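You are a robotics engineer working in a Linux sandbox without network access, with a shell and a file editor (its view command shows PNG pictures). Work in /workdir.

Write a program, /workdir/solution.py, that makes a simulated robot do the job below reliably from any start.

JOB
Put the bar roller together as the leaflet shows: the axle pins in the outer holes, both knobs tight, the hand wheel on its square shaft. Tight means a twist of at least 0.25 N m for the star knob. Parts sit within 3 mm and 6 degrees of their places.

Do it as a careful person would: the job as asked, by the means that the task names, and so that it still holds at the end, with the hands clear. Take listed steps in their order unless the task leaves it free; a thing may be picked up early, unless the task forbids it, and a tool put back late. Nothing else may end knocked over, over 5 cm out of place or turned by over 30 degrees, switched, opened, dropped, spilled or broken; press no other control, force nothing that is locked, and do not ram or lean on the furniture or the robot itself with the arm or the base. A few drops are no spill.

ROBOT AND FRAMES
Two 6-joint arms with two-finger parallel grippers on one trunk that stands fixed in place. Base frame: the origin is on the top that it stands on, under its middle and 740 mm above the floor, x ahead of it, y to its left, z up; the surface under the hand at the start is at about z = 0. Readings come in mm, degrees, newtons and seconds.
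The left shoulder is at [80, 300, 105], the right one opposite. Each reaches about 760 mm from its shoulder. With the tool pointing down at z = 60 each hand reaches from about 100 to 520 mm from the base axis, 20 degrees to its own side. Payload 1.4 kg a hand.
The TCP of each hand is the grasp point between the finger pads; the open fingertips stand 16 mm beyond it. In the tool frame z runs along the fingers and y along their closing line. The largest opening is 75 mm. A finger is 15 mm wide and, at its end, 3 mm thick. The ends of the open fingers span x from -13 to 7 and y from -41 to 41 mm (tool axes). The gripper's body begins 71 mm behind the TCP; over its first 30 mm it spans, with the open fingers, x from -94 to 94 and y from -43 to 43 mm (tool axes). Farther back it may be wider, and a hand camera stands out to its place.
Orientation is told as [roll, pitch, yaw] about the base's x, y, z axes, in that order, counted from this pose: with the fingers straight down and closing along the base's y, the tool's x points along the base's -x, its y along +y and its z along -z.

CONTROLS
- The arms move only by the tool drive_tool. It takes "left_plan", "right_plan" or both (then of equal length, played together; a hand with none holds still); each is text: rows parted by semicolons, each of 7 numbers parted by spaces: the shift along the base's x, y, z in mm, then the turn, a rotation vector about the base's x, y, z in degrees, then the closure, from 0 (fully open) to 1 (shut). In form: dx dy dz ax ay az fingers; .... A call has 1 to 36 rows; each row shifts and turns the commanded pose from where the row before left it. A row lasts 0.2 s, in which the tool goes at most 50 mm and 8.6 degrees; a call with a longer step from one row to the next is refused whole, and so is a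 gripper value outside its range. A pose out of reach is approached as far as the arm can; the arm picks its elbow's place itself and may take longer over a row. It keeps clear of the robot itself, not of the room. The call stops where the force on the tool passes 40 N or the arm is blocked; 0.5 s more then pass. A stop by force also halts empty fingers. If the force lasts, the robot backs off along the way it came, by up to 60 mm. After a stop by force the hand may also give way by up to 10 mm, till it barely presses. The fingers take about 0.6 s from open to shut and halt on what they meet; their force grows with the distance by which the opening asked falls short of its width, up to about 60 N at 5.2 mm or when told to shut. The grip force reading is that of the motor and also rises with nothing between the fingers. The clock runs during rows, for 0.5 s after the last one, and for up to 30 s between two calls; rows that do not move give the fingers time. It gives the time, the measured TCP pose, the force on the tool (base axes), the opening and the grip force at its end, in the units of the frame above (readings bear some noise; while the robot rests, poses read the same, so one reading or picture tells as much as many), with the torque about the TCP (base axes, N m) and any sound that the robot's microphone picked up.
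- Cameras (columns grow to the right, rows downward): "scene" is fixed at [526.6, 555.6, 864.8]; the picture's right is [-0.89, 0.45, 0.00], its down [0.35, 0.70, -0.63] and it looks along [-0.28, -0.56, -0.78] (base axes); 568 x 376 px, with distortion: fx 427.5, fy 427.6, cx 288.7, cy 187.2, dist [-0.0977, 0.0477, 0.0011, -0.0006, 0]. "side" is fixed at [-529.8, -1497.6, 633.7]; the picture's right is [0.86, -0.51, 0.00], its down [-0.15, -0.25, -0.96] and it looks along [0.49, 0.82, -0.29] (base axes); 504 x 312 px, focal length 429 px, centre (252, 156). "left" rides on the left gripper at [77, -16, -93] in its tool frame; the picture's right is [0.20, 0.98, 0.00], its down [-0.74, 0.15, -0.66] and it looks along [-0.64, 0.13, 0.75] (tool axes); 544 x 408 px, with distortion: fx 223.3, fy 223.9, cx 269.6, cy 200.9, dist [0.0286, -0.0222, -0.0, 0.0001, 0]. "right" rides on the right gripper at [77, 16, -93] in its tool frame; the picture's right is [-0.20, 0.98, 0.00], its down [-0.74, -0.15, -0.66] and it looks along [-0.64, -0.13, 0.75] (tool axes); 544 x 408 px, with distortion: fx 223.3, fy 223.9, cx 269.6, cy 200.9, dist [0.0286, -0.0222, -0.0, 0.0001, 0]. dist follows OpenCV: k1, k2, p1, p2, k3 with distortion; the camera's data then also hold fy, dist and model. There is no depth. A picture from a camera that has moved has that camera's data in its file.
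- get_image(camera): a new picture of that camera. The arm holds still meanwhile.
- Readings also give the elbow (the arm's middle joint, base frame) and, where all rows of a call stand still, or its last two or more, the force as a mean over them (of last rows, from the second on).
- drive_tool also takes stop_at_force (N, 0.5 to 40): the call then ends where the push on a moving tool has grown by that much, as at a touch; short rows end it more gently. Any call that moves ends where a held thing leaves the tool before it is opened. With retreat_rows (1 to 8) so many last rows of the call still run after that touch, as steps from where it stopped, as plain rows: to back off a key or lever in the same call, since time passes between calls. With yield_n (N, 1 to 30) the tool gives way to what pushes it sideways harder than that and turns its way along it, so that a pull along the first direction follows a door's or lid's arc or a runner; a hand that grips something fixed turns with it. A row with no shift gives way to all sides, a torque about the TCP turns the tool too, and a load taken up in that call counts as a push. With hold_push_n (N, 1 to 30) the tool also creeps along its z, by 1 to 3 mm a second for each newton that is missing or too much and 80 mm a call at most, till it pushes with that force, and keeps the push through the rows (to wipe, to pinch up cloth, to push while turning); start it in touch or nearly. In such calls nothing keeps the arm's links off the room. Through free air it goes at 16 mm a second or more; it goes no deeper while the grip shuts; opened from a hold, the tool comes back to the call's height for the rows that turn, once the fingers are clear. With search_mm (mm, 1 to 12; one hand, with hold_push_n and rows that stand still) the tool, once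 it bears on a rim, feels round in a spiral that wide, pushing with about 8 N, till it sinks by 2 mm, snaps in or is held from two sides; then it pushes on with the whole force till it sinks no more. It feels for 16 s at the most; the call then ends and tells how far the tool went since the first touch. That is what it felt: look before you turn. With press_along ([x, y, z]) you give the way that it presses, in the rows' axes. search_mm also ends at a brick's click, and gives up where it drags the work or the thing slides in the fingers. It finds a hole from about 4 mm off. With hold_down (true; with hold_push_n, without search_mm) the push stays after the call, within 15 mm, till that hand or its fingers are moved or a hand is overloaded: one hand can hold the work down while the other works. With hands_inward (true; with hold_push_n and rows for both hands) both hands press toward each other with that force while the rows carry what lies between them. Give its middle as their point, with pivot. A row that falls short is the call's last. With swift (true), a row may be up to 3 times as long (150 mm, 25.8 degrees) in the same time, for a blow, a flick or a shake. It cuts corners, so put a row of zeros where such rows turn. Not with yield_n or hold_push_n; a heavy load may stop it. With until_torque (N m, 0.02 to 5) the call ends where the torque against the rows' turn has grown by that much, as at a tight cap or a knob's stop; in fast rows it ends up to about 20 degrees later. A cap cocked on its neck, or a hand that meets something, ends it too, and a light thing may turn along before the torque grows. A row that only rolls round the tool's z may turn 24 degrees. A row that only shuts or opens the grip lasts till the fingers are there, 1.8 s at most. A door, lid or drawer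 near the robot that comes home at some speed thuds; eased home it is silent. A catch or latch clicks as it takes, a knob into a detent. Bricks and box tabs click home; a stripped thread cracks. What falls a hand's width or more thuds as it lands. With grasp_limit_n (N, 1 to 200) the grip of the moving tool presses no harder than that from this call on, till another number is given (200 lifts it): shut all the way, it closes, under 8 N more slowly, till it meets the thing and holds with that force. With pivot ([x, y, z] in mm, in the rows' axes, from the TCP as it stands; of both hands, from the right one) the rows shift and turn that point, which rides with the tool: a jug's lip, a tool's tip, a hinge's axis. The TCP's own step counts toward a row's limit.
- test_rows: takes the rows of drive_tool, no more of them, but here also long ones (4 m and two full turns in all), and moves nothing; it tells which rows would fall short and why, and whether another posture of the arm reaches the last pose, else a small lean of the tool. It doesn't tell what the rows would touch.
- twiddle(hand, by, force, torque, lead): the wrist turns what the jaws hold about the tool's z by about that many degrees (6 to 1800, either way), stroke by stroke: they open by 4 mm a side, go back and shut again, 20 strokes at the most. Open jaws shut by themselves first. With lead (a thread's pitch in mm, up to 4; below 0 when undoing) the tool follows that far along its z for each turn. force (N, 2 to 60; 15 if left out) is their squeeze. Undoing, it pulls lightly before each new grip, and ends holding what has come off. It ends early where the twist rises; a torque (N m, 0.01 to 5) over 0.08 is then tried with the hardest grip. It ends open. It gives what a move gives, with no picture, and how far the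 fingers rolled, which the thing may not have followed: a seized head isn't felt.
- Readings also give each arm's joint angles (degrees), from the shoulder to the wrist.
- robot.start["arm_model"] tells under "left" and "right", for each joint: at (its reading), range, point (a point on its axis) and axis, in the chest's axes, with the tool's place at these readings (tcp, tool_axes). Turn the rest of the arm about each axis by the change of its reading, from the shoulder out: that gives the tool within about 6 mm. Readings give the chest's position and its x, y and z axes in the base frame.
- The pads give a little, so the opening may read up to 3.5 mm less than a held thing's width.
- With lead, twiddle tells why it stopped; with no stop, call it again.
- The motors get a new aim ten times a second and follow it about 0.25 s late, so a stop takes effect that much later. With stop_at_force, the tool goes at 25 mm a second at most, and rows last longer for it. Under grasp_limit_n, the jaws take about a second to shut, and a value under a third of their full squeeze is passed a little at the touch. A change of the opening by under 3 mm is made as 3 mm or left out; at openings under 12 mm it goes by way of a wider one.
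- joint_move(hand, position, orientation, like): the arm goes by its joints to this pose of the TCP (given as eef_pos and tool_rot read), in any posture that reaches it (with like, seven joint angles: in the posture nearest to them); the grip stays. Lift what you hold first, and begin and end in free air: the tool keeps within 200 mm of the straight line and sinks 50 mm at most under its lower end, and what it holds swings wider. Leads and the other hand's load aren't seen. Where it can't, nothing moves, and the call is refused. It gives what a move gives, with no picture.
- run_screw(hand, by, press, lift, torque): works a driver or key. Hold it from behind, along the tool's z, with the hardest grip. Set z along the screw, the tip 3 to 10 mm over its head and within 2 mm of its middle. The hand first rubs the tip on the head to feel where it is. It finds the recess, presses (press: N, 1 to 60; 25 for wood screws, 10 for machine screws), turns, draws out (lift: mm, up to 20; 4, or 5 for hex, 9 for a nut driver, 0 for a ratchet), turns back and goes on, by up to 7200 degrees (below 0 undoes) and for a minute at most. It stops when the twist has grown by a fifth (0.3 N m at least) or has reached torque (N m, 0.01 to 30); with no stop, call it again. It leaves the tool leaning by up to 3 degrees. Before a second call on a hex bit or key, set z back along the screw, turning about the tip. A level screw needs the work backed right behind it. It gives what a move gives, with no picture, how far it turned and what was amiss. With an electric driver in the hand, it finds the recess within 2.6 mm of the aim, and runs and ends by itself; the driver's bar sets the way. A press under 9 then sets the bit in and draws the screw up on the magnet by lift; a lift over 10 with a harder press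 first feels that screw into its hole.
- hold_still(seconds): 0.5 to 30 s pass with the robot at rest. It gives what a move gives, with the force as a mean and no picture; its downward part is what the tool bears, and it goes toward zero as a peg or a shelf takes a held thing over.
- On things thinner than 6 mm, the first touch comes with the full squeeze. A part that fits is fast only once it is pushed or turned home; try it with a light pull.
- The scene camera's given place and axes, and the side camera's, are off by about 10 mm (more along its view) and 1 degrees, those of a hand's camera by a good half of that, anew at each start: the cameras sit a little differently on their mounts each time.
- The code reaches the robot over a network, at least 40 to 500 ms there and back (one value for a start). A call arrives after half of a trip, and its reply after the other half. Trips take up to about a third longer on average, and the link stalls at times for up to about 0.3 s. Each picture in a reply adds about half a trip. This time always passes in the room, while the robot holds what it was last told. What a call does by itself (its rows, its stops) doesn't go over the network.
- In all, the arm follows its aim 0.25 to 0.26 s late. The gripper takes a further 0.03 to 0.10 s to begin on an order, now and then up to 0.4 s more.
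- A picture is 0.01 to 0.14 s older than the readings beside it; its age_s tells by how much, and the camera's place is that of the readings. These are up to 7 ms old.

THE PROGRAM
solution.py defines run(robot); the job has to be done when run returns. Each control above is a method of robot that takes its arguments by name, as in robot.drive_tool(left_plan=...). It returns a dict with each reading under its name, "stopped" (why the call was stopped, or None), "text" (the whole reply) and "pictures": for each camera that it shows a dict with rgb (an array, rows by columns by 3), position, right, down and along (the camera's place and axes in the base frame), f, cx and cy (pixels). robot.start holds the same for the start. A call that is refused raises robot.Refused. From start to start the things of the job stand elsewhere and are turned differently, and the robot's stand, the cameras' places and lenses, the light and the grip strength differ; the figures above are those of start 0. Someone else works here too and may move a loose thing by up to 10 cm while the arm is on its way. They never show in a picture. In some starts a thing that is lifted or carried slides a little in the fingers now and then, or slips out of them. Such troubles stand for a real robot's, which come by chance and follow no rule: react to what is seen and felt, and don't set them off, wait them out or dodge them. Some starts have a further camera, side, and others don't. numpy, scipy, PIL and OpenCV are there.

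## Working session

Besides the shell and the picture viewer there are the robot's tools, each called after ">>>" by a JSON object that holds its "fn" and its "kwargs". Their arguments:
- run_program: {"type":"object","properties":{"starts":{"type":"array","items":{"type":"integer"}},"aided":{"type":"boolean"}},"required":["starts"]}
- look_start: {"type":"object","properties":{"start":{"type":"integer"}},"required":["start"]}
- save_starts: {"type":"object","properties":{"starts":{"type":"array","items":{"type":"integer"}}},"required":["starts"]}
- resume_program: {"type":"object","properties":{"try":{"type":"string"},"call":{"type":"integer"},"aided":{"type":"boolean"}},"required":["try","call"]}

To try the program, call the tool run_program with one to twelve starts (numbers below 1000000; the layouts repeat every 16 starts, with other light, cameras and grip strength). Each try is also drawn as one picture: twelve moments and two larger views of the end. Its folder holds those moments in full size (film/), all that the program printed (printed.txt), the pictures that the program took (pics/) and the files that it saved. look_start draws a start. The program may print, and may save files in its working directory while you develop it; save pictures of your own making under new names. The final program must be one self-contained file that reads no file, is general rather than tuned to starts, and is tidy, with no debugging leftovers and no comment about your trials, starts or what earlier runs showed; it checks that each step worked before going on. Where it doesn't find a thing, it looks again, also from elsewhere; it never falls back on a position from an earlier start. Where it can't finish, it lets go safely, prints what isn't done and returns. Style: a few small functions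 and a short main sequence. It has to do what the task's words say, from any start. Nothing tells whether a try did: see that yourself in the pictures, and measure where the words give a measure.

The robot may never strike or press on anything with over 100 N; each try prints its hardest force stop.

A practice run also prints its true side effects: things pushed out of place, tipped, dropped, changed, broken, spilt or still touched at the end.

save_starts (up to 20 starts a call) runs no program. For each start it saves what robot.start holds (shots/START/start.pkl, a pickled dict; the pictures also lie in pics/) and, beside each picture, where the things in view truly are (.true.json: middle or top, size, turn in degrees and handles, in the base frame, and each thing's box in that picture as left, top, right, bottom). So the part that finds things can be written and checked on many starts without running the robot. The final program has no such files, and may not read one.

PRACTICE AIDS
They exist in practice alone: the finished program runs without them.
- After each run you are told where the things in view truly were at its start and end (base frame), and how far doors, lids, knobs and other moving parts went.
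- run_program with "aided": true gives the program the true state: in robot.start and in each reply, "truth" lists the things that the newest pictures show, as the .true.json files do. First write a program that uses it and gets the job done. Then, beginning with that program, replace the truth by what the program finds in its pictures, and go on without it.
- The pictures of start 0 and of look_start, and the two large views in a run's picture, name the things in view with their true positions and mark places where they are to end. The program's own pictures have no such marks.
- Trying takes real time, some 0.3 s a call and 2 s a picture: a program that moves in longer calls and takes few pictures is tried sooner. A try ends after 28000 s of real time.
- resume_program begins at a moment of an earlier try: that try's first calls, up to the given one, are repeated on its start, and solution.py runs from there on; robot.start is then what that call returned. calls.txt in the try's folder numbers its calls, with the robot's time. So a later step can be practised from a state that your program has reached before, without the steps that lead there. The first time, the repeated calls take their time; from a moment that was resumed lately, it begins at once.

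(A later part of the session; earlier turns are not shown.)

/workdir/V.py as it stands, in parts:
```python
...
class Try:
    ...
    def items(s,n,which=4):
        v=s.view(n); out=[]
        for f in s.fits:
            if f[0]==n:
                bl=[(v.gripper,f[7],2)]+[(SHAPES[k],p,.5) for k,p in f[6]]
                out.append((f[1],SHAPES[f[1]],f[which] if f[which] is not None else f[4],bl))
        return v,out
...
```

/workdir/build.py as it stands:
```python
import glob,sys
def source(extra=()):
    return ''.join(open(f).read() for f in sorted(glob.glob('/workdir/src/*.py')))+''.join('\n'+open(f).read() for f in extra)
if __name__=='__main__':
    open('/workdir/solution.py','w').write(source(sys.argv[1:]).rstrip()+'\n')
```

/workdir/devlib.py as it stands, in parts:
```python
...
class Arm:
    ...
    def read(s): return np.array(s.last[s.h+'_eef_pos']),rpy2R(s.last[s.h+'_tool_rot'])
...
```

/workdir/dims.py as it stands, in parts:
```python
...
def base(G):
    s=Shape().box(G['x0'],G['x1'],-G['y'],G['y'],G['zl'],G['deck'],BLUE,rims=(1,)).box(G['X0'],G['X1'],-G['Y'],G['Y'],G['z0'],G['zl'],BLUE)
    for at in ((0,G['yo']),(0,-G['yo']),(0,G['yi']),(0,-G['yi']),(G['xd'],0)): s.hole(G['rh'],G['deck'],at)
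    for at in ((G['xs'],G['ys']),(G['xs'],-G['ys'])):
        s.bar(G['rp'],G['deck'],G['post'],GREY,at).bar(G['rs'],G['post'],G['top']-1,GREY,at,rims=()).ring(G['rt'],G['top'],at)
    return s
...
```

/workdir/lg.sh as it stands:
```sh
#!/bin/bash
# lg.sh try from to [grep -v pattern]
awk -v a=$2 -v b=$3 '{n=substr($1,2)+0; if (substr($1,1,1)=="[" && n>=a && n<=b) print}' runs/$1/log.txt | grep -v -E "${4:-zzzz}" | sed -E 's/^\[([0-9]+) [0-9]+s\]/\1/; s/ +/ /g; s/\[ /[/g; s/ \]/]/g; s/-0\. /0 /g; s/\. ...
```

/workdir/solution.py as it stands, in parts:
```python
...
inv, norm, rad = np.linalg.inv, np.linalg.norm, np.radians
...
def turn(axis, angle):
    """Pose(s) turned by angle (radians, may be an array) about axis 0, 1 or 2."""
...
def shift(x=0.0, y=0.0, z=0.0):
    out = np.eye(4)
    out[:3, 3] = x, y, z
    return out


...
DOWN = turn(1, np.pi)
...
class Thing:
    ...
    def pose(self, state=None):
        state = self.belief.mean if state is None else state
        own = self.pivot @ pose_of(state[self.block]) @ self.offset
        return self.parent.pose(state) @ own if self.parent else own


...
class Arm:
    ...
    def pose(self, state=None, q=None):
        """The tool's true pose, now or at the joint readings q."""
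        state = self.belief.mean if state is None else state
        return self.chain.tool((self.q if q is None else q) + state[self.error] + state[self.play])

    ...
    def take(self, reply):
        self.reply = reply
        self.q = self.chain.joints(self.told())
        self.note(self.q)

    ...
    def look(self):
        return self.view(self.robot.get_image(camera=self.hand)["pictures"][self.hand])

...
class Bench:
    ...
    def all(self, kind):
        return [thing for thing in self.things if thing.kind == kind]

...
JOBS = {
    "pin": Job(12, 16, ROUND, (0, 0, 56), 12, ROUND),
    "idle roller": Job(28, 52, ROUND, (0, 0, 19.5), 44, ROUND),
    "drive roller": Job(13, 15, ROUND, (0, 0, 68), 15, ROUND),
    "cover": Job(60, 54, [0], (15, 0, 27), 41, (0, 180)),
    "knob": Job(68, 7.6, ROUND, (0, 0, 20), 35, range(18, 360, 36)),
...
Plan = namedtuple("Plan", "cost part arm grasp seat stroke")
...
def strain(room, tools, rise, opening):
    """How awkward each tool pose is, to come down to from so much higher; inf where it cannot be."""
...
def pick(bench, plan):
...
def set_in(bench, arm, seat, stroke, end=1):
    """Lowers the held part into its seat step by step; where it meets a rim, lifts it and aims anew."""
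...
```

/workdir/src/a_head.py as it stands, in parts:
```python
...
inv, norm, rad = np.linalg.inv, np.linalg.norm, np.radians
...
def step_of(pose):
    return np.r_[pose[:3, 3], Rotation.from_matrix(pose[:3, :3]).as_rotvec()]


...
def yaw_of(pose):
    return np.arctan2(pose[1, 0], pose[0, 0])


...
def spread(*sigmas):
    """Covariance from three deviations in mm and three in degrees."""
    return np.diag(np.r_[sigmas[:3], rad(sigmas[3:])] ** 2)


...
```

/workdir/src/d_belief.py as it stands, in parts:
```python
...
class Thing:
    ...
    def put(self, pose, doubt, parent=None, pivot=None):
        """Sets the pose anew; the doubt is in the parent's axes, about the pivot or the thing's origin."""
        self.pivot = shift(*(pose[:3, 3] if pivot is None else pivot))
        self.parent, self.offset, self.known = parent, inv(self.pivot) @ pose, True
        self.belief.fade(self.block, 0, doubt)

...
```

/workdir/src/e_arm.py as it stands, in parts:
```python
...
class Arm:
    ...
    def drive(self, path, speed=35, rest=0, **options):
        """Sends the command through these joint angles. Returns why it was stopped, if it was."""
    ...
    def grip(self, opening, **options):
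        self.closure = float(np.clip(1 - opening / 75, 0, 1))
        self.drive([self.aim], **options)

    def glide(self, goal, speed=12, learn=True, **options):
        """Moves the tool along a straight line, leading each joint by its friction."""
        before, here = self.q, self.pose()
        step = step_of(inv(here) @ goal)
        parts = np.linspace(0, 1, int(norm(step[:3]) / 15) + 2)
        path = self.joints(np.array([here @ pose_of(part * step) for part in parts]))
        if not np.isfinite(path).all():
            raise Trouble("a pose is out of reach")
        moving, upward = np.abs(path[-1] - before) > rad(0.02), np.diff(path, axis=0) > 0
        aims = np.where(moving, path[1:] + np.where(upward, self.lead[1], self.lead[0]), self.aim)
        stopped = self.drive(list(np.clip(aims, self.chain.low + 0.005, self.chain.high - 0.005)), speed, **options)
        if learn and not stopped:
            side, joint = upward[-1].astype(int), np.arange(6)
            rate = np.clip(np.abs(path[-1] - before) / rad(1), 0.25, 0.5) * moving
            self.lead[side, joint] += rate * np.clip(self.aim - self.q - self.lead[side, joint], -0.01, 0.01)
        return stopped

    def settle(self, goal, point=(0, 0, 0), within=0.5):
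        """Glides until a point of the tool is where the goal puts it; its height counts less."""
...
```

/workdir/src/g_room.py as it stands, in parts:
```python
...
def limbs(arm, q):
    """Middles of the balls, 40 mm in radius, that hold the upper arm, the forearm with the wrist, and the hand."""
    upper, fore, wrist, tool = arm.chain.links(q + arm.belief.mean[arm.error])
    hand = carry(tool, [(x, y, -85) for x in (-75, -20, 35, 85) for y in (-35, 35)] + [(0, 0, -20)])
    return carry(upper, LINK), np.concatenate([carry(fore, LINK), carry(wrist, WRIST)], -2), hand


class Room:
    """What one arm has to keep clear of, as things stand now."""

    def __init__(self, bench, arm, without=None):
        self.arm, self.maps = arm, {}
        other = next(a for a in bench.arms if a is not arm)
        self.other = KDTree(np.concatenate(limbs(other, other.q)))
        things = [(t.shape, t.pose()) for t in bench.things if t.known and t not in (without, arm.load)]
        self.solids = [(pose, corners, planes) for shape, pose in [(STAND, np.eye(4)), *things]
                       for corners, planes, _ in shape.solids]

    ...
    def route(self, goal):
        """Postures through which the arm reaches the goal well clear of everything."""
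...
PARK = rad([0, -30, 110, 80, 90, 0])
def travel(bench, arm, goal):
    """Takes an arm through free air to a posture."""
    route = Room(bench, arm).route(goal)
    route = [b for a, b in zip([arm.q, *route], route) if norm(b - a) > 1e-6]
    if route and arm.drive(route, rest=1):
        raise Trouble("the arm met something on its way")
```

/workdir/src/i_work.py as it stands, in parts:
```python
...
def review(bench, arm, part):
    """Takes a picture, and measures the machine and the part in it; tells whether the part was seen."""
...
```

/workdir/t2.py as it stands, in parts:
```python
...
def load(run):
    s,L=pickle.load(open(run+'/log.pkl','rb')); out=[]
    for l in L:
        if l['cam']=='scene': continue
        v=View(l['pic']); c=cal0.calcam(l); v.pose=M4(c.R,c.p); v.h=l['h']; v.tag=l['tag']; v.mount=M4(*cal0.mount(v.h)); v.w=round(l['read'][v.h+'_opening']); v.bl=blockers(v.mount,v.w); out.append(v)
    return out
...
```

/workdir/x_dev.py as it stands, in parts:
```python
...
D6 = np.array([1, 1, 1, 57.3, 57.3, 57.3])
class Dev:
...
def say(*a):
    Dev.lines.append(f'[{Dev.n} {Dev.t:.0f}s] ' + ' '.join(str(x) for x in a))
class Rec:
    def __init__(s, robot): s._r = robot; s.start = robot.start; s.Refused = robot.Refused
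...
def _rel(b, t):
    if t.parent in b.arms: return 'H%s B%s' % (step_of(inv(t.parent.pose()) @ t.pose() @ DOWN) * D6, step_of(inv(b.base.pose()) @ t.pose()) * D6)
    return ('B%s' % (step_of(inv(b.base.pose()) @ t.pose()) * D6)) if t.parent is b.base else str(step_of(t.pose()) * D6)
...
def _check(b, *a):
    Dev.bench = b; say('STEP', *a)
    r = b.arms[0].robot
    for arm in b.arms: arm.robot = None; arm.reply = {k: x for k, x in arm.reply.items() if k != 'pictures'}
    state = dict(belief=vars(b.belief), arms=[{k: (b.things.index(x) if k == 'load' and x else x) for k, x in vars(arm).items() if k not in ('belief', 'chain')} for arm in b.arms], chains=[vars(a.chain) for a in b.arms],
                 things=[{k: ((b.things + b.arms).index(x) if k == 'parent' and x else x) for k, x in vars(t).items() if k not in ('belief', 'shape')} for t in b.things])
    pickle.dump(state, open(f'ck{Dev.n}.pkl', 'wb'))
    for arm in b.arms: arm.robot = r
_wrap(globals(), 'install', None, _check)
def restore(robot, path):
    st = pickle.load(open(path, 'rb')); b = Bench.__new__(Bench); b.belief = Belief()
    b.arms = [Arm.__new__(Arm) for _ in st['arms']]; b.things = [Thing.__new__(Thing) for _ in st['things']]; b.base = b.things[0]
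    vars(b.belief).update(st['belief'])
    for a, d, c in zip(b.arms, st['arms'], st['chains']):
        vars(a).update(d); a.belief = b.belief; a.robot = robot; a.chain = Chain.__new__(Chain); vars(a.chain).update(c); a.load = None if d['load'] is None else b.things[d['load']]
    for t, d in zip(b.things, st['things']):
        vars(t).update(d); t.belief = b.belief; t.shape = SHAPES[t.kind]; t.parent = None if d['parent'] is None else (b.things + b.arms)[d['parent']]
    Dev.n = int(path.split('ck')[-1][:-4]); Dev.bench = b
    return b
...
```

View /workdir/runs/014_start0/film.png

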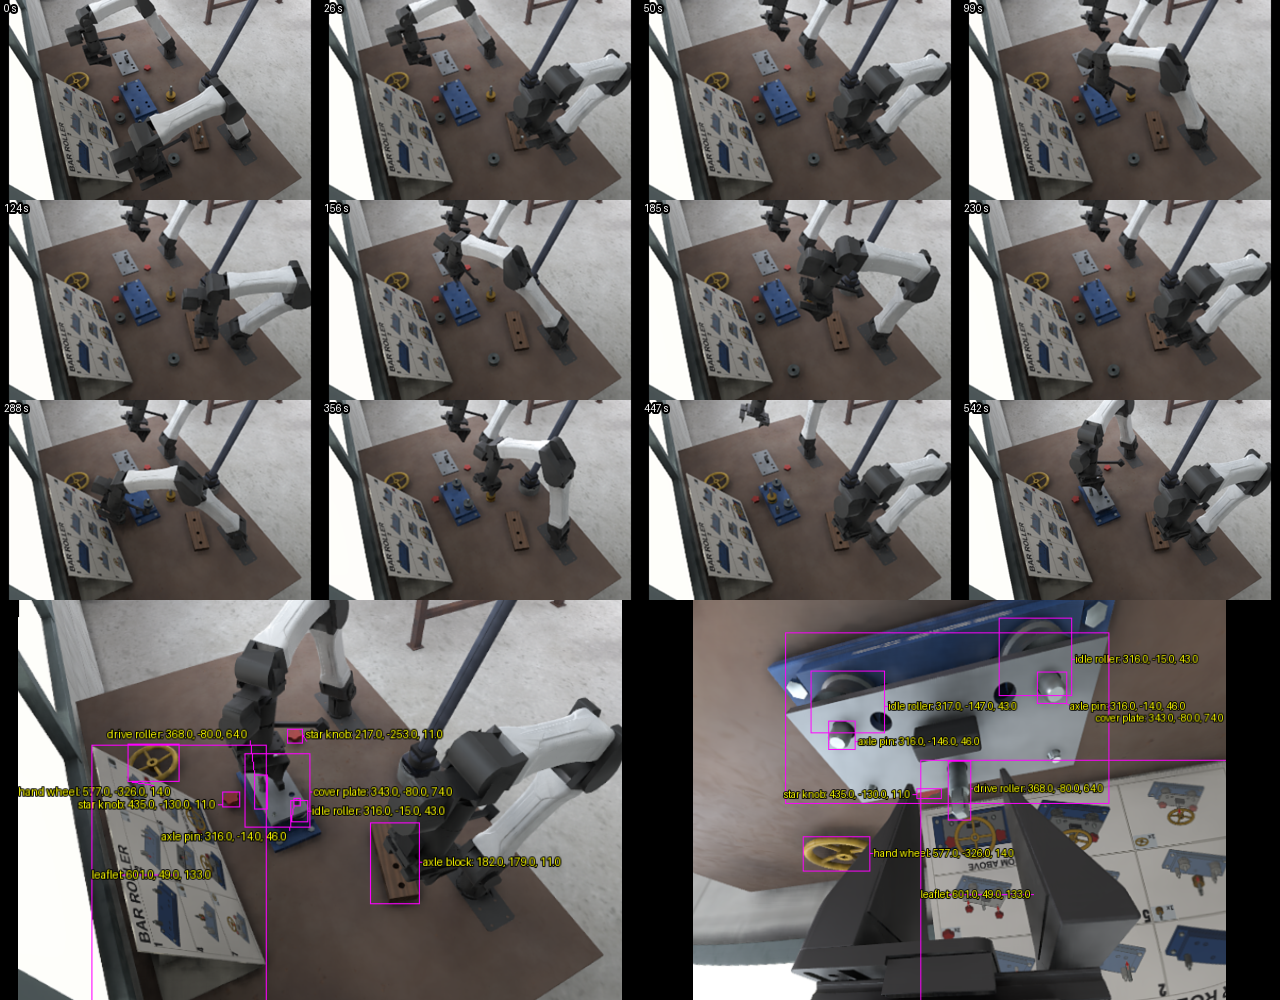

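```bash
cd /workdir; ls runs/014_start*/ck*|tr '\n' ' '; grep -n -E "STEP|PRINT|plan|!!" runs/014_start{0,10,14}/log.txt | cut -c1-200; ./lg.sh 014_start0 380 460 | tail -70
```

```text
runs/014_start0/ck126.pkl runs/014_start0/ck217.pkl runs/014_start0/ck278.pkl runs/014_start0/ck322.pkl runs/014_start0/ck40.pkl runs/014_start0/ck449.pkl runs/014_start0/ck79.pkl runs/014_start10/ck131.pkl runs/014_start10/ck187.pkl runs/014_start10/ck253.pkl runs/014_start10/ck308.pkl runs/014_start10/ck363.pkl runs/014_start10/ck40.pkl runs/014_start10/ck78.pkl runs/014_start11/ck114.pkl runs/014_start11/ck172.pkl runs/014_start11/ck218.pkl runs/014_start11/ck276.pkl runs/014_start11/ck325.pkl runs/014_start11/ck40.pkl runs/014_start11/ck445.pkl runs/014_start12/ck172.pkl runs/014_start12/ck223.pkl runs/014_start12/ck312.pkl runs/014_start12/ck355.pkl runs/014_start12/ck40.pkl runs/014_start12/ck461.pkl runs/014_start12/ck91.pkl runs/014_start14/ck111.pkl runs/014_start14/ck160.pkl runs/014_start14/ck217.pkl runs/014_start14/ck273.pkl runs/014_start14/ck335.pkl runs/014_start14/ck40.pkl runs/014_start14/ck572.pkl runs/014_start6/ck142.pkl runs/014_start6/ck186.pkl runs/014_start6/ck247.pkl runs/014_start6/ck313.pkl runs/014_start6/ck372.pkl runs/014_start6/ck40.pkl runs/014_start6/ck508.pkl runs/014_start0/log.txt:11:[40 50s] STEP pin (0, 66)
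runs/014_start0/log.txt:12:[40 50s] plan pin left 1.3 tilt 10 
runs/014_start0/log.txt:54:[79 118s] STEP pin (0, -66)
runs/014_start0/log.txt:55:[79 118s] plan pin left 2.4 tilt 20 
runs/014_start0/log.txt:105:[126 166s] STEP idle roller (0, 66)
runs/014_start0/log.txt:106:[126 166s] plan idle roller left 1.9 tilt 10 
runs/014_start0/log.txt:110:[129 172s] PRINT the idle roller is not where it was
runs/014_start0/log.txt:114:[169 223s] plan idle roller left 2.0 tilt 10 
runs/014_start0/log.txt:161:[217 279s] STEP idle roller (0, -66)
runs/014_start0/log.txt:162:[217 279s] plan idle roller left 3.6 tilt 20 
runs/014_start0/log.txt:222:[278 341s] STEP drive roller (52, 0)
runs/014_start0/log.txt:223:[278 341s] plan drive roller left 3.3 tilt 20 
runs/014_start0/log.txt:269:[322 390s] STEP cover (0, 0)
runs/014_start0/log.txt:270:[322 390s] PRINT the cover cannot be reached
runs/014_start0/log.txt:273:[362 449s] plan cover right 1.6 tilt 10 
runs/014_start0/log.txt:359:[449 541s] STEP END
runs/014_start0/log.txt:360:[449 541s] PRINT calls 449 sim 541 s cpu 113 s
runs/014_start10/log.txt:11:[40 51s] STEP pin (0, 66)
runs/014_start10/log.txt:12:[40 51s] plan pin left 1.3 tilt 10 
runs/014_start10/log.txt:53:[78 116s] STEP pin (0, -66)
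runs/014_start10/log.txt:54:[78 116s] plan pin left 2.5 tilt 20 
runs/014_start10/log.txt:110:[131 171s] STEP idle roller (0, 66)
runs/014_start10/log.txt:111:[131 171s] plan idle roller left 2.3 tilt 10 
runs/014_start10/log.txt:167:[187 229s] STEP idle roller (0, -66)
runs/014_start10/log.txt:168:[187 229s] plan idle roller left 3.8 tilt 25 
runs/014_start10/log.txt:233:[253 301s] STEP drive roller (52, 0)
runs/014_start10/log.txt:234:[253 301s] plan drive roller left 3.6 tilt 25 
runs/014_start10/log.txt:288:[308 362s] STEP cover (0, 0)
runs/014_start10/log.txt:289:[308 362s] PRINT the cover cannot be reached
runs/014_start10/log.txt:292:[348 424s] plan cover right 1.8 tilt 15 
runs/014_start10/log.txt:308:[363 444s] PRINT no clear way for the arm
runs/014_start10/log.txt:319:    move(bench, plan)
runs/014_start10/log.txt:322:    set_in(bench, arm, seat, plan.stroke)
runs/014_start10/log.txt:335:[363 444s] PRINT <run_path>.Trouble: no clear way for the arm
runs/014_start10/log.txt:336:[363 444s] STEP END
runs/014_start10/log.txt:337:[363 444s] PRINT calls 363 sim 444 s cpu 94 s
runs/014_start14/log.txt:11:[40 51s] STEP pin (0, 66)
runs/014_start14/log.txt:12:[40 51s] plan pin left 1.0 tilt 10 
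runs/014_start14/log.txt:86:[111 147s] STEP pin (0, -66)
runs/014_start14/log.txt:87:[111 147s] plan pin left 2.8 tilt 25 
runs/014_start14/log.txt:143:[160 200s] STEP idle roller (0, 66)
runs/014_start14/log.txt:144:[160 200s] plan idle roller left 2.0 tilt 10 
runs/014_start14/log.txt:200:[217 262s] STEP idle roller (0, -66)
runs/014_start14/log.txt:201:[217 262s] plan idle roller left 3.7 tilt 25 
runs/014_start14/log.txt:256:[273 325s] STEP drive roller (52, 0)
runs/014_start14/log.txt:257:[273 325s] plan drive roller left 4.5 tilt 30 
runs/014_start14/log.txt:318:[335 402s] STEP cover (0, 0)
runs/014_start14/log.txt:319:[335 402s] PRINT the cover cannot be reached
runs/014_start14/log.txt:323:[375 464s] plan cover right 1.5 tilt 10 RELAY [ 352.5 -353.1    0.     0.     0.    60. ]
runs/014_start14/log.txt:327:[378 473s] PRINT the cover is not where it was
runs/014_start14/log.txt:331:[418 525s] plan cover right 1.5 tilt 10 RELAY [ 352.5 -353.2    0.     0.     0.    60. ]
runs/014_start14/log.txt:335:[421 534s] PRINT the cover is not where it was
runs/014_start14/log.txt:339:[461 586s] plan cover right 1.5 tilt 10 RELAY [ 352.5 -353.3    0.     0.     0.    60. ]
runs/014_start14/log.txt:381:[504 638s] plan cover right 1.8 tilt 15 
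runs/014_start14/log.txt:449:[572 716s] STEP END
runs/014_start14/log.txt:450:[572 716s] PRINT calls 572 sim 716 s cpu 133 s
380 cover ok 0.88/0.4/299 H[19.3 -0.2 23.8 0.2 10.2 -0.1] B[-5.1 -4.6 124.8 -0.6 1.3 0.2] TRUE 339 -85 z122 t2 y-90
381 glide [-2.7 -2.7 -5.4] [0.6 0.9 -0.2] F [-0.5, -0.5, -2.7] L
382 glide [-2.7 -2.9 -4.4] [0.6 0.8 -0.1] F [4.0, 2.1, -2.3] L
383 glide [-0.9 -0.4 -3.2] [0.5 0.5 -0.1] F [1.6, -1.5, -3.0] L
384 glide [1.2 -0.7 -2.8] [0.1 0.3 0.1] F [3.2, 2.3, -3.0] L
385 glide [-0.1 -0.2 -2.7] [0.4 0.2 0.] F [2.0, 1.7, -3.7] L
386 cover ok 0.88/0.7/299 H[19.1 -0.3 23.8 0.2 10.3 -0.1] B[0.4 -1 120.7 -0.5 0.3 -0.2] TRUE 344 -81 z119 t1 y-90
387 glide [-3.6 -0.4 -2.9] [0.6 0.7 -0.4] F [4.4, 3.6, 0.5] L
388 glide [-1.8 -1 -2.3] [0.4 0.4 -0.1] F [-1.9, 0.2, -6.5] L
389 glide [0.5 0.6 -0.3] [0 -0.1 -0.] F [1.7, 1.7, -3.9] L
390 glide [-1.5 -1.4 -1.4] [0.3 0.5 -0.1] F [-1.9, -0.3, -4.2] L
391 glide [0.5 2.1 2.5] [-0.1 -0.6 0.1] F [0.5, -1.8, -7.1] L
392 glide [-0.9 -0.5 -1.7] [0.3 0.2 -0.2] F [-0.1, 1.2, -0.1] L
393 glide [0.1 -0.5 -0.5] [0.1 0 0.1] F [-2.4, -0.8, -5.6] L
394 cover ok 0.88/0.7/300 H[19.3 -0.3 23.8 0.2 10.2 -0.1] B[-0.7 0 116.3 -0.2 0 0.] TRUE 342 -80 z116 t0 y-90
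395 glide [-0.9 0.1 -1.6] [0.3 0.2 -0.1] F [-5.0, -2.6, -6.0] L
396 glide [-0.6 0 -1.1] [0.2 0.1 -0.1] F [-4.3, -2.5, -7.3] L
397 glide [0 0.7 -0.1] [0 0 -0.] F [2.9, 3.7, -2.1] L
398 glide [-0.1 0.3 -1.3] [0.1 0 -0.] F [3.3, 3.9, -1.1] L
399 glide [-0.6 -0.1 -1.] [0.3 0.3 -0.] F [2.7, 3.1, -1.7] 
400 cover ok 0.88/0.4/299 H[19.1 -0.2 23.7 0.2 10.2 -0.1] B[-0.5 -0.3 107.8 -0.4 0.2 -0.1] TRUE 343 -80 z107 t0 y-90
401 glide [-0.4 -0.7 -1.] [0.4 0.2 -0.] F [2.4, 3.6, 0.6] 
402 cover ok 0.86/0.4/294 H[19.1 -0.1 23.7 0.2 10.2 -0.] B[-0.5 -0.8 99.6 -0.4 0.3 -0.1] TRUE 343 -81 z99 t1 y-90
403 glide [-0.3 -1.2 1.7] [0.3 0.1 0.1] F [2.8, 3.9, 0.1] 
404 cover ok 0.87/0.4/289 H[19.2 -0.1 23.7 0.2 10.2 -0.1] B[-0.5 -1.4 94.1 -0.3 0.2 -0.1] TRUE 343 -81 z94 t0 y-90
405 glide [-1.5 -0.1 6.5] [-0.1 -0.2 -0.2] F [4.3, 2.9, 2.5] 
406 cover ok 0.86/0.8/290 H[19.1 -0.3 23.6 0.2 10.2 -0.] B[-0.5 -1.2 93.7 -0.1 -0.3 0.] TRUE 343 -81 z94 t0 y-90
407 glide [-0.2 -2 -2.2] [0.5 0.2 0.2] F [-4.6, -3.7, -6.3] 
408 cover ok 0.86/0.3/290 H[19.2 -0.1 23.9 0.2 10.2 -0.1] B[-0.7 -1.5 95.3 -0.3 0.2 -0.2] TRUE 342 -81 z95 t0 y-90
409 glide [-0.8 0.7 -2.] [0.1 0.2 -0.3] F [-6.2, -4.7, -7.8] L
410 glide [0.7 -0.7 -1.3] [0.3 0.1 0.2] F [-3.2, -2.5, -7.5] L
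411 glide [0.5 0.8 1.1] [-0.1 0 0.] F [0.7, 0.7, -4.2] L
412 glide [1.1 -0.9 0.6] [0.1 -0.1 0.] F [3.5, 4.0, -0.3] L
413 glide [-0.7 0 -0.2] [0.1 0.2 -0.2] F [4.2, 3.5, -1.5] L
414 glide [0.5 -1.5 -0.2] [0.2 0.1 0.1] F [4.3, 5.0, -1.3] L
415 glide [-1.5 0.6 -1.] [0 0.3 -0.1] F [1.9, -0.4, -3.7] L
416 glide [0.5 -0.4 -0.1] [0 0.1 0.1] F [-3.8, -0.7, -6.4] L
417 glide [0.9 0.8 3.4] [-0.4 -0.5 0.] F [4.1, 3.8, 0.3] 
418 cover ok 0.86/0.8/291 H[19 -0.3 23.9 0.3 10.3 -0.1] B[1.1 0.8 93.7 0.3 -0.3 0.] TRUE 344 -79 z93 t1 y-90
419 glide [0.6 1.4 6.3] [-0.5 -0.5 0.] F [3.9, 3.3, 7.2] 
420 cover ok 0.86/1.4/291 H[19.2 -0.5 23.7 0.3 10.2 0.] B[1.1 1.1 93.3 0.5 -0.6 -0.1] TRUE 344 -79 z92 t1 y-90
421 glide [-0.2 0.3 -1.9] [0.1 0.4 0.1] F [-5.3, -4.5, -7.5] 
422 cover ok 0.87/1.4/290 H[18.9 -0.5 23.9 0.3 10.1 -0.] B[-0.1 -0.4 95 -0.2 0.4 0.] TRUE 343 -80 z94 t0 y-90
423 glide [0.7 -0.6 -1.] [0.2 0.2 0.] F [-0.9, 0.8, -5.9] L
424 glide [0.6 0.2 -0.] [-0.1 -0.1 0.1] F [2.6, 1.1, -3.5] L
425 glide [0.1 -0.6 -0.4] [0.2 0.3 -0.3] F [-4.4, -3.2, -4.4] L
426 glide [-0.6 0.1 -0.6] [0.2 0.1 -0.1] F [4.5, 3.0, -0.3] L
427 glide [-0.8 -0.9 4.3] [-0.1 -0.2 0.] F [5.4, 3.3, 1.6] 
428 cover ok 0.87/0.8/290 H[18.8 -0.1 23.6 0.2 10.1 -0.] B[-0.9 -1.4 93.8 0.1 0 -0.] TRUE 342 -81 z94 t0 y-90
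429 glide [-1 -0.2 6.] [-0.2 -0.3 0.] F [0.1, -0.8, 3.9] 
430 cover ok 0.86/0.8/290 H[19.1 -0.3 23.4 0.3 10.2 -0.1] B[-0.8 -1.2 93.4 0.2 -0.4 -0.] TRUE 342 -81 z93 t1 y-90
431 glide [-1.1 0.4 -1.7] [0.1 0.3 -0.2] F [-6.7, -6.3, -6.8] 
432 cover ok 0.87/0.7/291 H[19 -0.3 23.8 0.3 10.1 -0.] B[0.7 0.1 94.9 -0.2 0.2 -0.] TRUE 344 -80 z94 t0 y-90
433 glide [0.3 -0.2 -0.1] [0.1 -0.1 -0.] F [1.7, -0.5, -5.4] L
434 glide [-0.6 -1.1 1.1] [0 0 0.3] F [3.6, 3.5, -2.1] 
435 cover ok 0.86/0.4/290 H[19.2 -0.2 23.7 0.3 10.2 0.] B[-0.4 -0.1 90.9 -0.1 0.2 -0.3] TRUE 343 -80 z91 t0 y-90
436 glide [-0.9 -0.1 -1.2] [0.2 0.2 0.1] F [0.5, 0.9, -0.1] 
437 cover ok 0.87/0.8/287 H[19.4 -0.3 23.7 0.2 10.2 -0.] B[0.1 0.4 83.1 -0.1 0.1 -0.2] TRUE 343 -80 z83 t0 y-90
438 glide [-0.9 -0.6 -1.7] [0.2 0.4 0.1] F [-3.9, -3.0, -4.1] 
439 cover ok 0.83/0.9/288 H[19.3 0 24.5 0.3 10.2 -0.1] B[-0.2 0.1 73.9 -0.2 0.4 -0.2] TRUE 343 -80 z73 t0 y-90
440 glide [-0.8 -0.9 -1.4] [0.3 0.2 0.1] F [6.3, 4.3, -2.3] 
441 cover ok 0.85/1.2/252 H[19.4 -0.5 23.8 0.3 10.2 -0.] B[-0.5 -0.3 65.4 -0.3 0.3 -0.1] TRUE 343 -80 z65 t0 y-90
442 glide [-0.5 0 0.9] [0 0.1 -0.] F [-0.2, -0.3, 0.4] 
443 cover ok 0.85/0.6/232 H[19.2 -0.3 23.9 0.3 10.1 0.] B[0.7 0.6 59.7 0 -0.1 -0.1] TRUE 344 -79 z60 t0 y-90
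445 grip right 50 -> 49.6 0.1
446 cover ok 0.82/4.1/254 B[0.6 0.4 58.5 -0.1 -1.3 -0.1] TRUE 343 -80 z58 t2 y-90
447 glide [2.2 2.7 6.5] [-1.1 -1.3 0.2] F [-5.6, -4.7, -4.5] 
449 cover ok 0.88/1.2/277 B[0.6 0.5 58.5 -0.1 -1.4 -0.1] TRUE 343 -80 z58 t2 y-90
449 STEP END
449 PRINT calls 449 sim 541 s cpu 113 s
```

```bash
cd /workdir && python3 - <<'E'
def sub(f,a,b):
    s=open(f).read(); assert s.count(a)==1,(f,a,s.count(a)); open(f,'w').write(s.replace(a,b))
sub('src/g_room.py','''    def __init__(self, bench, arm, without=None):
''','''    def __init__(self, bench, arm, without=None, parked=True):
''')
sub('src/g_room.py','limbs(other, other.q)','limbs(other, PARK if parked else other.q)')
sub('src/g_room.py','Room(bench, arm).route(goal)','Room(bench, arm, parked=False).route(goal)')
E
cat > mk.sh <<'E'
#!/bin/bash
# mk.sh TRY CALL : builds solution.py with x_exp.py and the checkpoint embedded
cd /workdir; python3 -c "
import base64,zlib
open('x_ck.py','w').write('CK=(%s,%r)\n'%($2,base64.b64encode(zlib.compress(open('runs/$1/ck$2.pkl','rb').read()))))"
python3 build.py x_dev.py x_ck.py ${3:-x_exp.py}
E
chmod +x mk.sh; python3 - <<'E'
def sub(f,a,b):
    s=open(f).read(); assert s.count(a)==1,(f,a,s.count(a)); open(f,'w').write(s.replace(a,b))
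sub('/workdir/x_dev.py',"def restore(robot, path):\n    st = pickle.load(open(path, 'rb'));","def restore(robot):\n    import base64, zlib\n    st = pickle.loads(zlib.decompress(base64.b64decode(CK[1])));")
sub('/workdir/x_dev.py',"int(path.split('ck')[-1][:-4])","CK[0]")
E
cat > x_exp.py <<'E'
def tr(name):
    r = Dev.calls[-1][3]
    say('TRUTH', [{k: v for k, v in x.items() if k not in ('box','size')} for x in r.get('truth') or [] if x['name'] == name])
def experiment(robot):
    b = restore(robot); arm = b.arms[1]
    part = min(b.all('knob'), key=lambda t: t.pose()[1, 3]); job = JOBS['knob']
    seats = b.base.pose() @ shift(56, -76, 68) @ turn(2, rad(job.turns))
    full, empty = Room(b, arm), Room(b, arm, part)
    grasps = shift(*job.point) @ turn(2, rad(job.holds)) @ DOWN
    g = grasps[strain(full, part.pose() @ grasps, 35, 51).argmin()]
    seat = seats[strain(empty, seats @ g, 35, 44).argmin()]
    plan = Plan(0, part, arm, g, seat, 7.6)
    pick(b, plan); seat = inv(b.base.pose()) @ seat
    set_in(b, arm, seat, 7.6, end=6)
    _check(b, 'ONSTUD'); tr('star knob')
    for k in range(3):
        r = robot.twiddle(hand='right', by=720, force=30, torque=0.4, lead=1.25); arm.take(r)
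        say(r['text']); arm.look(); tr('star knob')
E
./mk.sh 014_start11 445
```

```text
(no output)
```

>>> {"fn": "resume_program", "kwargs": {"try": "014_start11", "call": 445, "aided": true}}

```text
start 11: the program ran to its end; ended at 603 s after 42 calls; force stops 0; side effects: none; picture: runs/015_start11/film.png
truly, at the start (base frame, mm): axle pin middle [246.0, 244.0, 39.0], turned -114.0 degrees; idle roller middle [457.0, -22.0, 15.0], turned -144.0 degrees; axle pin middle [228.0, 203.0, 39.0], turned -114.0 degrees; idle roller middle [343.0, 126.0, 15.0], turned 176.0 degrees; drive roller middle [182.0, -16.0, 51.0], turned -36.0 degrees; cover plate middle [261.0, -393.0, 15.0], turned -122.0 degrees; hand wheel middle [469.0, -312.0, 14.0], turned 178.0 degrees; star knob middle [467.0, -105.0, 11.0], turned -79.0 degrees; star knob middle [424.0, -198.0, 11.0], turned -151.0 degrees; axle block middle [220.0, 185.0, 11.0], turned -114.0 degrees; leaflet middle [606.0, 40.0, 133.0], turned -90.0 degrees
truly, at the end (base frame, mm): axle pin middle [316.0, -146.0, 46.0], turned -76.0 degrees; idle roller middle [316.0, -146.0, 43.0], turned -97.0 degrees; axle pin middle [316.0, -14.0, 46.0], turned -166.0 degrees; idle roller middle [316.0, -14.0, 43.0], turned 177.0 degrees; drive roller middle [368.0, -80.0, 64.0], turned 61.0 degrees; cover plate middle [343.0, -81.0, 74.0], turned -90.0 degrees; hand wheel middle [469.0, -312.0, 14.0], turned 178.0 degrees; star knob middle [467.0, -105.0, 11.0], turned -79.0 degrees; star knob middle [372.0, -156.0, 86.0], turned 142.0 degrees; axle block middle [220.0, 185.0, 11.0], turned -114.0 degrees; leaflet middle [606.0, 40.0, 133.0], turned -90.0 degrees
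calls 487 sim 603 s cpu 4 s
```

```bash
cd /workdir; grep -v glide runs/015_start11/log.txt | grep -v -E "joint angles|elbow|chest|left_" | cut -c1-420; cat runs/015_start11/printed.txt | head
```

```text
[446 502s] grip right 51 -> 49.8 0.0
[447 505s] travel right [14.4 37.3 70.8 73.9 88.7  3. ] [ 430.9 -185.2   62.6]
[448 505s]    knob ok 0.83/0.8/91 [ 431.7 -186.3   -0.     0.     0.1   -5.2] TRUE 424 -198 z0 t0 y-151
[449 505s]    knob ok 0.83/0.5/91 [ 431.7 -186.3   -0.1    0.     0.1   -5.2] TRUE 424 -198 z0 t0 y-151
[458 513s]    knob ok 0.75/1.4/93 [ 431.8 -186.3   -0.1   -0.     0.1   -5.2] TRUE 424 -198 z0 t0 y-151
[467 521s] grip right 0 -> 35.5 51.3
[468 521s]    knob ok 0.76/0.8/75 H[ 0.4 -0.1 19.5  0.1 -0.1 17.7] B[ 108.6 -118.    -0.9    0.2   -0.2   -7.1] TRUE 424 -198 z0 t0 y-151
[470 523s]    knob ok 0.68/1.1/76 H[ 0.1 -0.1 19.5  0.2 -0.1 17.8] B[ 111.8 -117.    35.3    0.3   -0.5   -7.3] TRUE 428 -197 z36 t0 y-151
[471 528s] travel right [ 16.5  14.8  91.4  76.4  88.6 103.2] [ 377.7 -146.7  107.2]
[472 528s]    drive roller NO 0.32/0.9/83 B[51.8  0.3 13.2 -0.   0.1 91.2] TRUE 368 -80 z13 t0 y61
[472 528s]    knob ok 0.84/1.9/76 H[-0.1  0.3 19.9  0.1 -0.3 18. ] B[  56.   -78.1   87.    -1.     0.2 -105.3] TRUE 372 -158 z88 t1 y111
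[475 531s]    drive roller NO 0.40/0.9/87 B[51.8  0.3 13.2 -0.   0.1 91.2] TRUE 368 -80 z13 t0 y61
[475 531s]    knob ok 0.80/2.4/76 H[-0.2  0.4 19.9  0.1 -0.3 18. ] B[  56.7  -76.7   84.7    0.3   -0.1 -105.1] TRUE 373 -156 z86 t1 y111
[478 533s]    drive roller NO 0.37/0.6/82 B[51.8  0.3 13.2 -0.   0.1 91.2] TRUE 368 -80 z13 t0 y61
[478 533s]    knob ok 0.82/2.2/77 H[-0.1  0.3 20.   0.1 -0.3 18. ] B[  55.7  -76.9   78.5    0.1   -0.1 -105.1] TRUE 372 -157 z80 t1 y111
[481 536s]    drive roller NO 0.38/0.7/76 B[51.8  0.3 13.2 -0.   0.1 91.2] TRUE 368 -80 z13 t0 y61
[481 536s]    knob ok 0.84/1.8/77 H[-0.1  0.3 19.7 -0.  -0.6 18.1] B[  55.8  -76.3   73.5   -0.2   -0.4 -104.9] TRUE 372 -156 z75 t0 y111
[481 536s] STEP ONSTUD
[481 536s] TRUTH [{'name': 'star knob', 'centre': [467.0, -105.0, 11.0], 'yaw': -79.0, 'tilt': 0, 'foot_top_z': [0.0, 22.0]}, {'name': 'star knob', 'centre': [372.0, -156.0, 86.0], 'yaw': 111.0, 'tilt': 0, 'foot_top_z': [75.0, 97.0]}]
[482 562s] !! twiddle ['fingers rolled: 3.0', 'stopped: the arm has no room for the strokes']
[482 562s] time: 561.6
right_eef_pos: [371.3, -162.9, 86.8]
right_tool_rot: [-4.3, -0.2, -101.1]
right_contact_force: [4.6, 2.6, 0.5]
right_torque: [-0.21, 0.11, 0.08]
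right_opening: 34.6
right_finger_force: 29.9
fingers rolled: 3.0
strokes: 3
stopped: the arm has no room for the strokes
[483 562s] TRUTH [{'name': 'star knob', 'centre': [467.0, -105.0, 11.0], 'yaw': -79.0, 'tilt': 0, 'foot_top_z': [0.0, 22.0]}, {'name': 'star knob', 'centre': [372.0, -156.0, 86.0], 'yaw': 111.0, 'tilt': 0, 'foot_top_z': [75.0, 97.0]}]
[484 587s] !! twiddle ['fingers rolled: 3.0', 'stopped: the arm has no room for the strokes']
[484 587s] time: 587.0
right_eef_pos: [371.1, -167.6, 82.6]
right_tool_rot: [-4.1, -0.5, -100.8]
right_contact_force: [2.3, -0.1, -0.1]
right_torque: [-0.05, -0.05, 0.23]
right_opening: 33.9
right_finger_force: 28.9
fingers rolled: 3.0
strokes: 3
stopped: the arm has no room for the strokes
[485 587s] TRUTH [{'name': 'star knob', 'centre': [467.0, -105.0, 11.0], 'yaw': -79.0, 'tilt': 0, 'foot_top_z': [0.0, 22.0]}, {'name': 'star knob', 'centre': [373.0, -156.0, 86.0], 'yaw': 120.0, 'tilt': 0, 'foot_top_z': [75.0, 97.0]}]
[486 603s] !! twiddle ['fingers rolled: 0.0', 'stopped: the grip shut on nothing']
[486 603s] time: 603.3
right_eef_pos: [361.3, -182.7, 83.2]
right_tool_rot: [-5.5, -4.4, -102.1]
right_contact_force: [0.9, -0.3, 0.7]
right_mean force: [0.72, 0.02, 0.18]
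right_torque: [0.01, -0.01, 0.01]
right_opening: 0.0
right_finger_force: 39.6
fingers rolled: 0.0
strokes: 0
stopped: the grip shut on nothing
[487 603s] TRUTH [{'name': 'star knob', 'centre': [467.0, -105.0, 11.0], 'yaw': -79.0, 'tilt': 0, 'foot_top_z': [0.0, 22.0]}, {'name': 'star knob', 'centre': [372.0, -156.0, 86.0], 'yaw': 142.0, 'tilt': 0, 'foot_top_z': [75.0, 97.0]}]
[487 603s] STEP END
[487 603s] PRINT calls 487 sim 603 s cpu 4 s
calls 487 sim 603 s cpu 4 s
```

View /workdir/runs/015_start11/film.png

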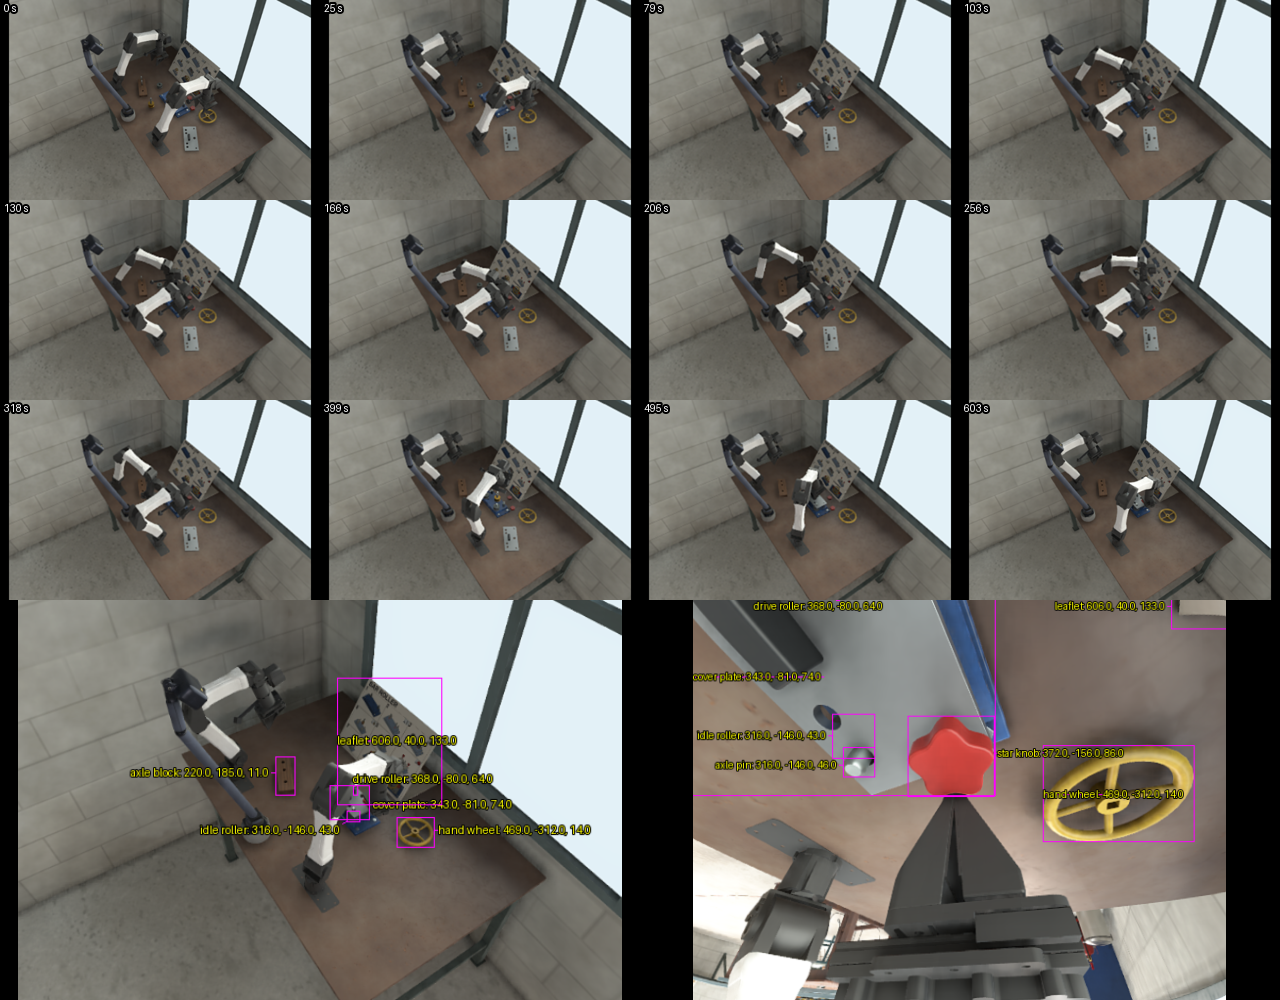

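```bash
cd /workdir && tail -8 runs/015_start11/calls.txt; python3 - <<'E'
def sub(f,a,b):
    s=open(f).read(); assert s.count(a)==1,(f,a,s.count(a)); open(f,'w').write(s.replace(a,b))
sub('src/e_arm.py','int(norm(step[:3]) / 15) + 2)','int(norm(step[:3]) / 15 + norm(step[3:]) / rad(12)) + 2)')
E
cat > x_exp.py <<'E'
def tr(name):
    r = Dev.calls[-1][3]
    say('TRUTH', [(x['centre'], x['yaw'], x['tilt']) for x in r.get('truth') or [] if x['name'] == name])
def experiment(robot):
    b = restore(robot); arm = b.arms[1]; part = arm.load
    grasp = shift(z=20) @ DOWN
    part.put(inv(b.base.pose()) @ part.pose(), spread(.3, .3, 1, .3, .3, 3), b.base); arm.load = None
    top = lambda yaw: b.base.pose() @ shift(56, -76, (inv(b.base.pose()) @ part.pose())[2, 3]) @ turn(2, rad(yaw)) @ grasp
    for k in range(22):
        arm.drive([arm.q]); arm.grip(52)
        p = inv(b.base.pose()) @ part.pose()
        part.put(shift(56, -76, p[2, 3]) @ turn(2, yaw_of(p)), spread(.3, .3, 1, .3, .3, 20), b.base)
        arm.glide(top(87), learn=False)
        review(b, arm, part); say('knob', _rel(b, part)); tr('star knob')
        arm.settle(top(87), within=1.2)
        arm.grip(0)
        before = arm.pose()
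        why = arm.glide(top(87 - 144), learn=False, until_torque=0.4)
        say('stroke', k, why, step_of(inv(before) @ arm.pose()) * D6, arm.reply['right_torque'], arm.reply['right_contact_force'], arm.opening)
        if why: say(arm.reply['text'][-300:]); _check(b, 'STOP')
        if why and k > 3 and Dev.part: break
        Dev.part = why and part
    arm.drive([arm.q]); arm.grip(52); arm.look(); tr('star knob')
E
./mk.sh 015_start11 481
```

```text
480 536.0 s drive_tool
481 536.0 s get_image
482 561.6 s twiddle
483 561.7 s get_image
484 587.0 s twiddle
485 587.1 s get_image
486 603.3 s twiddle
487 603.3 s get_image
```

>>> {"fn": "resume_program", "kwargs": {"try": "015_start11", "call": 481, "aided": true}}

```text
start 11: the program ran to its end; ended at 792 s after 113 calls; force stops 0; side effects: none; picture: runs/016_start11/film.png
truly, at the start (base frame, mm): axle pin middle [246.0, 244.0, 39.0], turned -114.0 degrees; idle roller middle [457.0, -22.0, 15.0], turned -144.0 degrees; axle pin middle [228.0, 203.0, 39.0], turned -114.0 degrees; idle roller middle [343.0, 126.0, 15.0], turned 176.0 degrees; drive roller middle [182.0, -16.0, 51.0], turned -36.0 degrees; cover plate middle [261.0, -393.0, 15.0], turned -122.0 degrees; hand wheel middle [469.0, -312.0, 14.0], turned 178.0 degrees; star knob middle [467.0, -105.0, 11.0], turned -79.0 degrees; star knob middle [424.0, -198.0, 11.0], turned -151.0 degrees; axle block middle [220.0, 185.0, 11.0], turned -114.0 degrees; leaflet middle [606.0, 40.0, 133.0], turned -90.0 degrees
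truly, at the end (base frame, mm): axle pin middle [316.0, -146.0, 46.0], turned -76.0 degrees; idle roller middle [316.0, -146.0, 43.0], turned -97.0 degrees; axle pin middle [316.0, -14.0, 46.0], turned -166.0 degrees; idle roller middle [315.0, -13.0, 43.0], turned 178.0 degrees; drive roller middle [368.0, -80.0, 64.0], turned 61.0 degrees; cover plate middle [343.0, -79.0, 75.0], turned -90.0 degrees; hand wheel middle [469.0, -312.0, 14.0], turned 178.0 degrees; star knob middle [467.0, -105.0, 11.0], turned -79.0 degrees; star knob middle [372.0, -156.0, 79.0], turned -131.0 degrees; axle block middle [220.0, 185.0, 11.0], turned -114.0 degrees; leaflet middle [606.0, 40.0, 133.0], turned -90.0 degrees
calls 594 sim 792 s cpu 6 s
```

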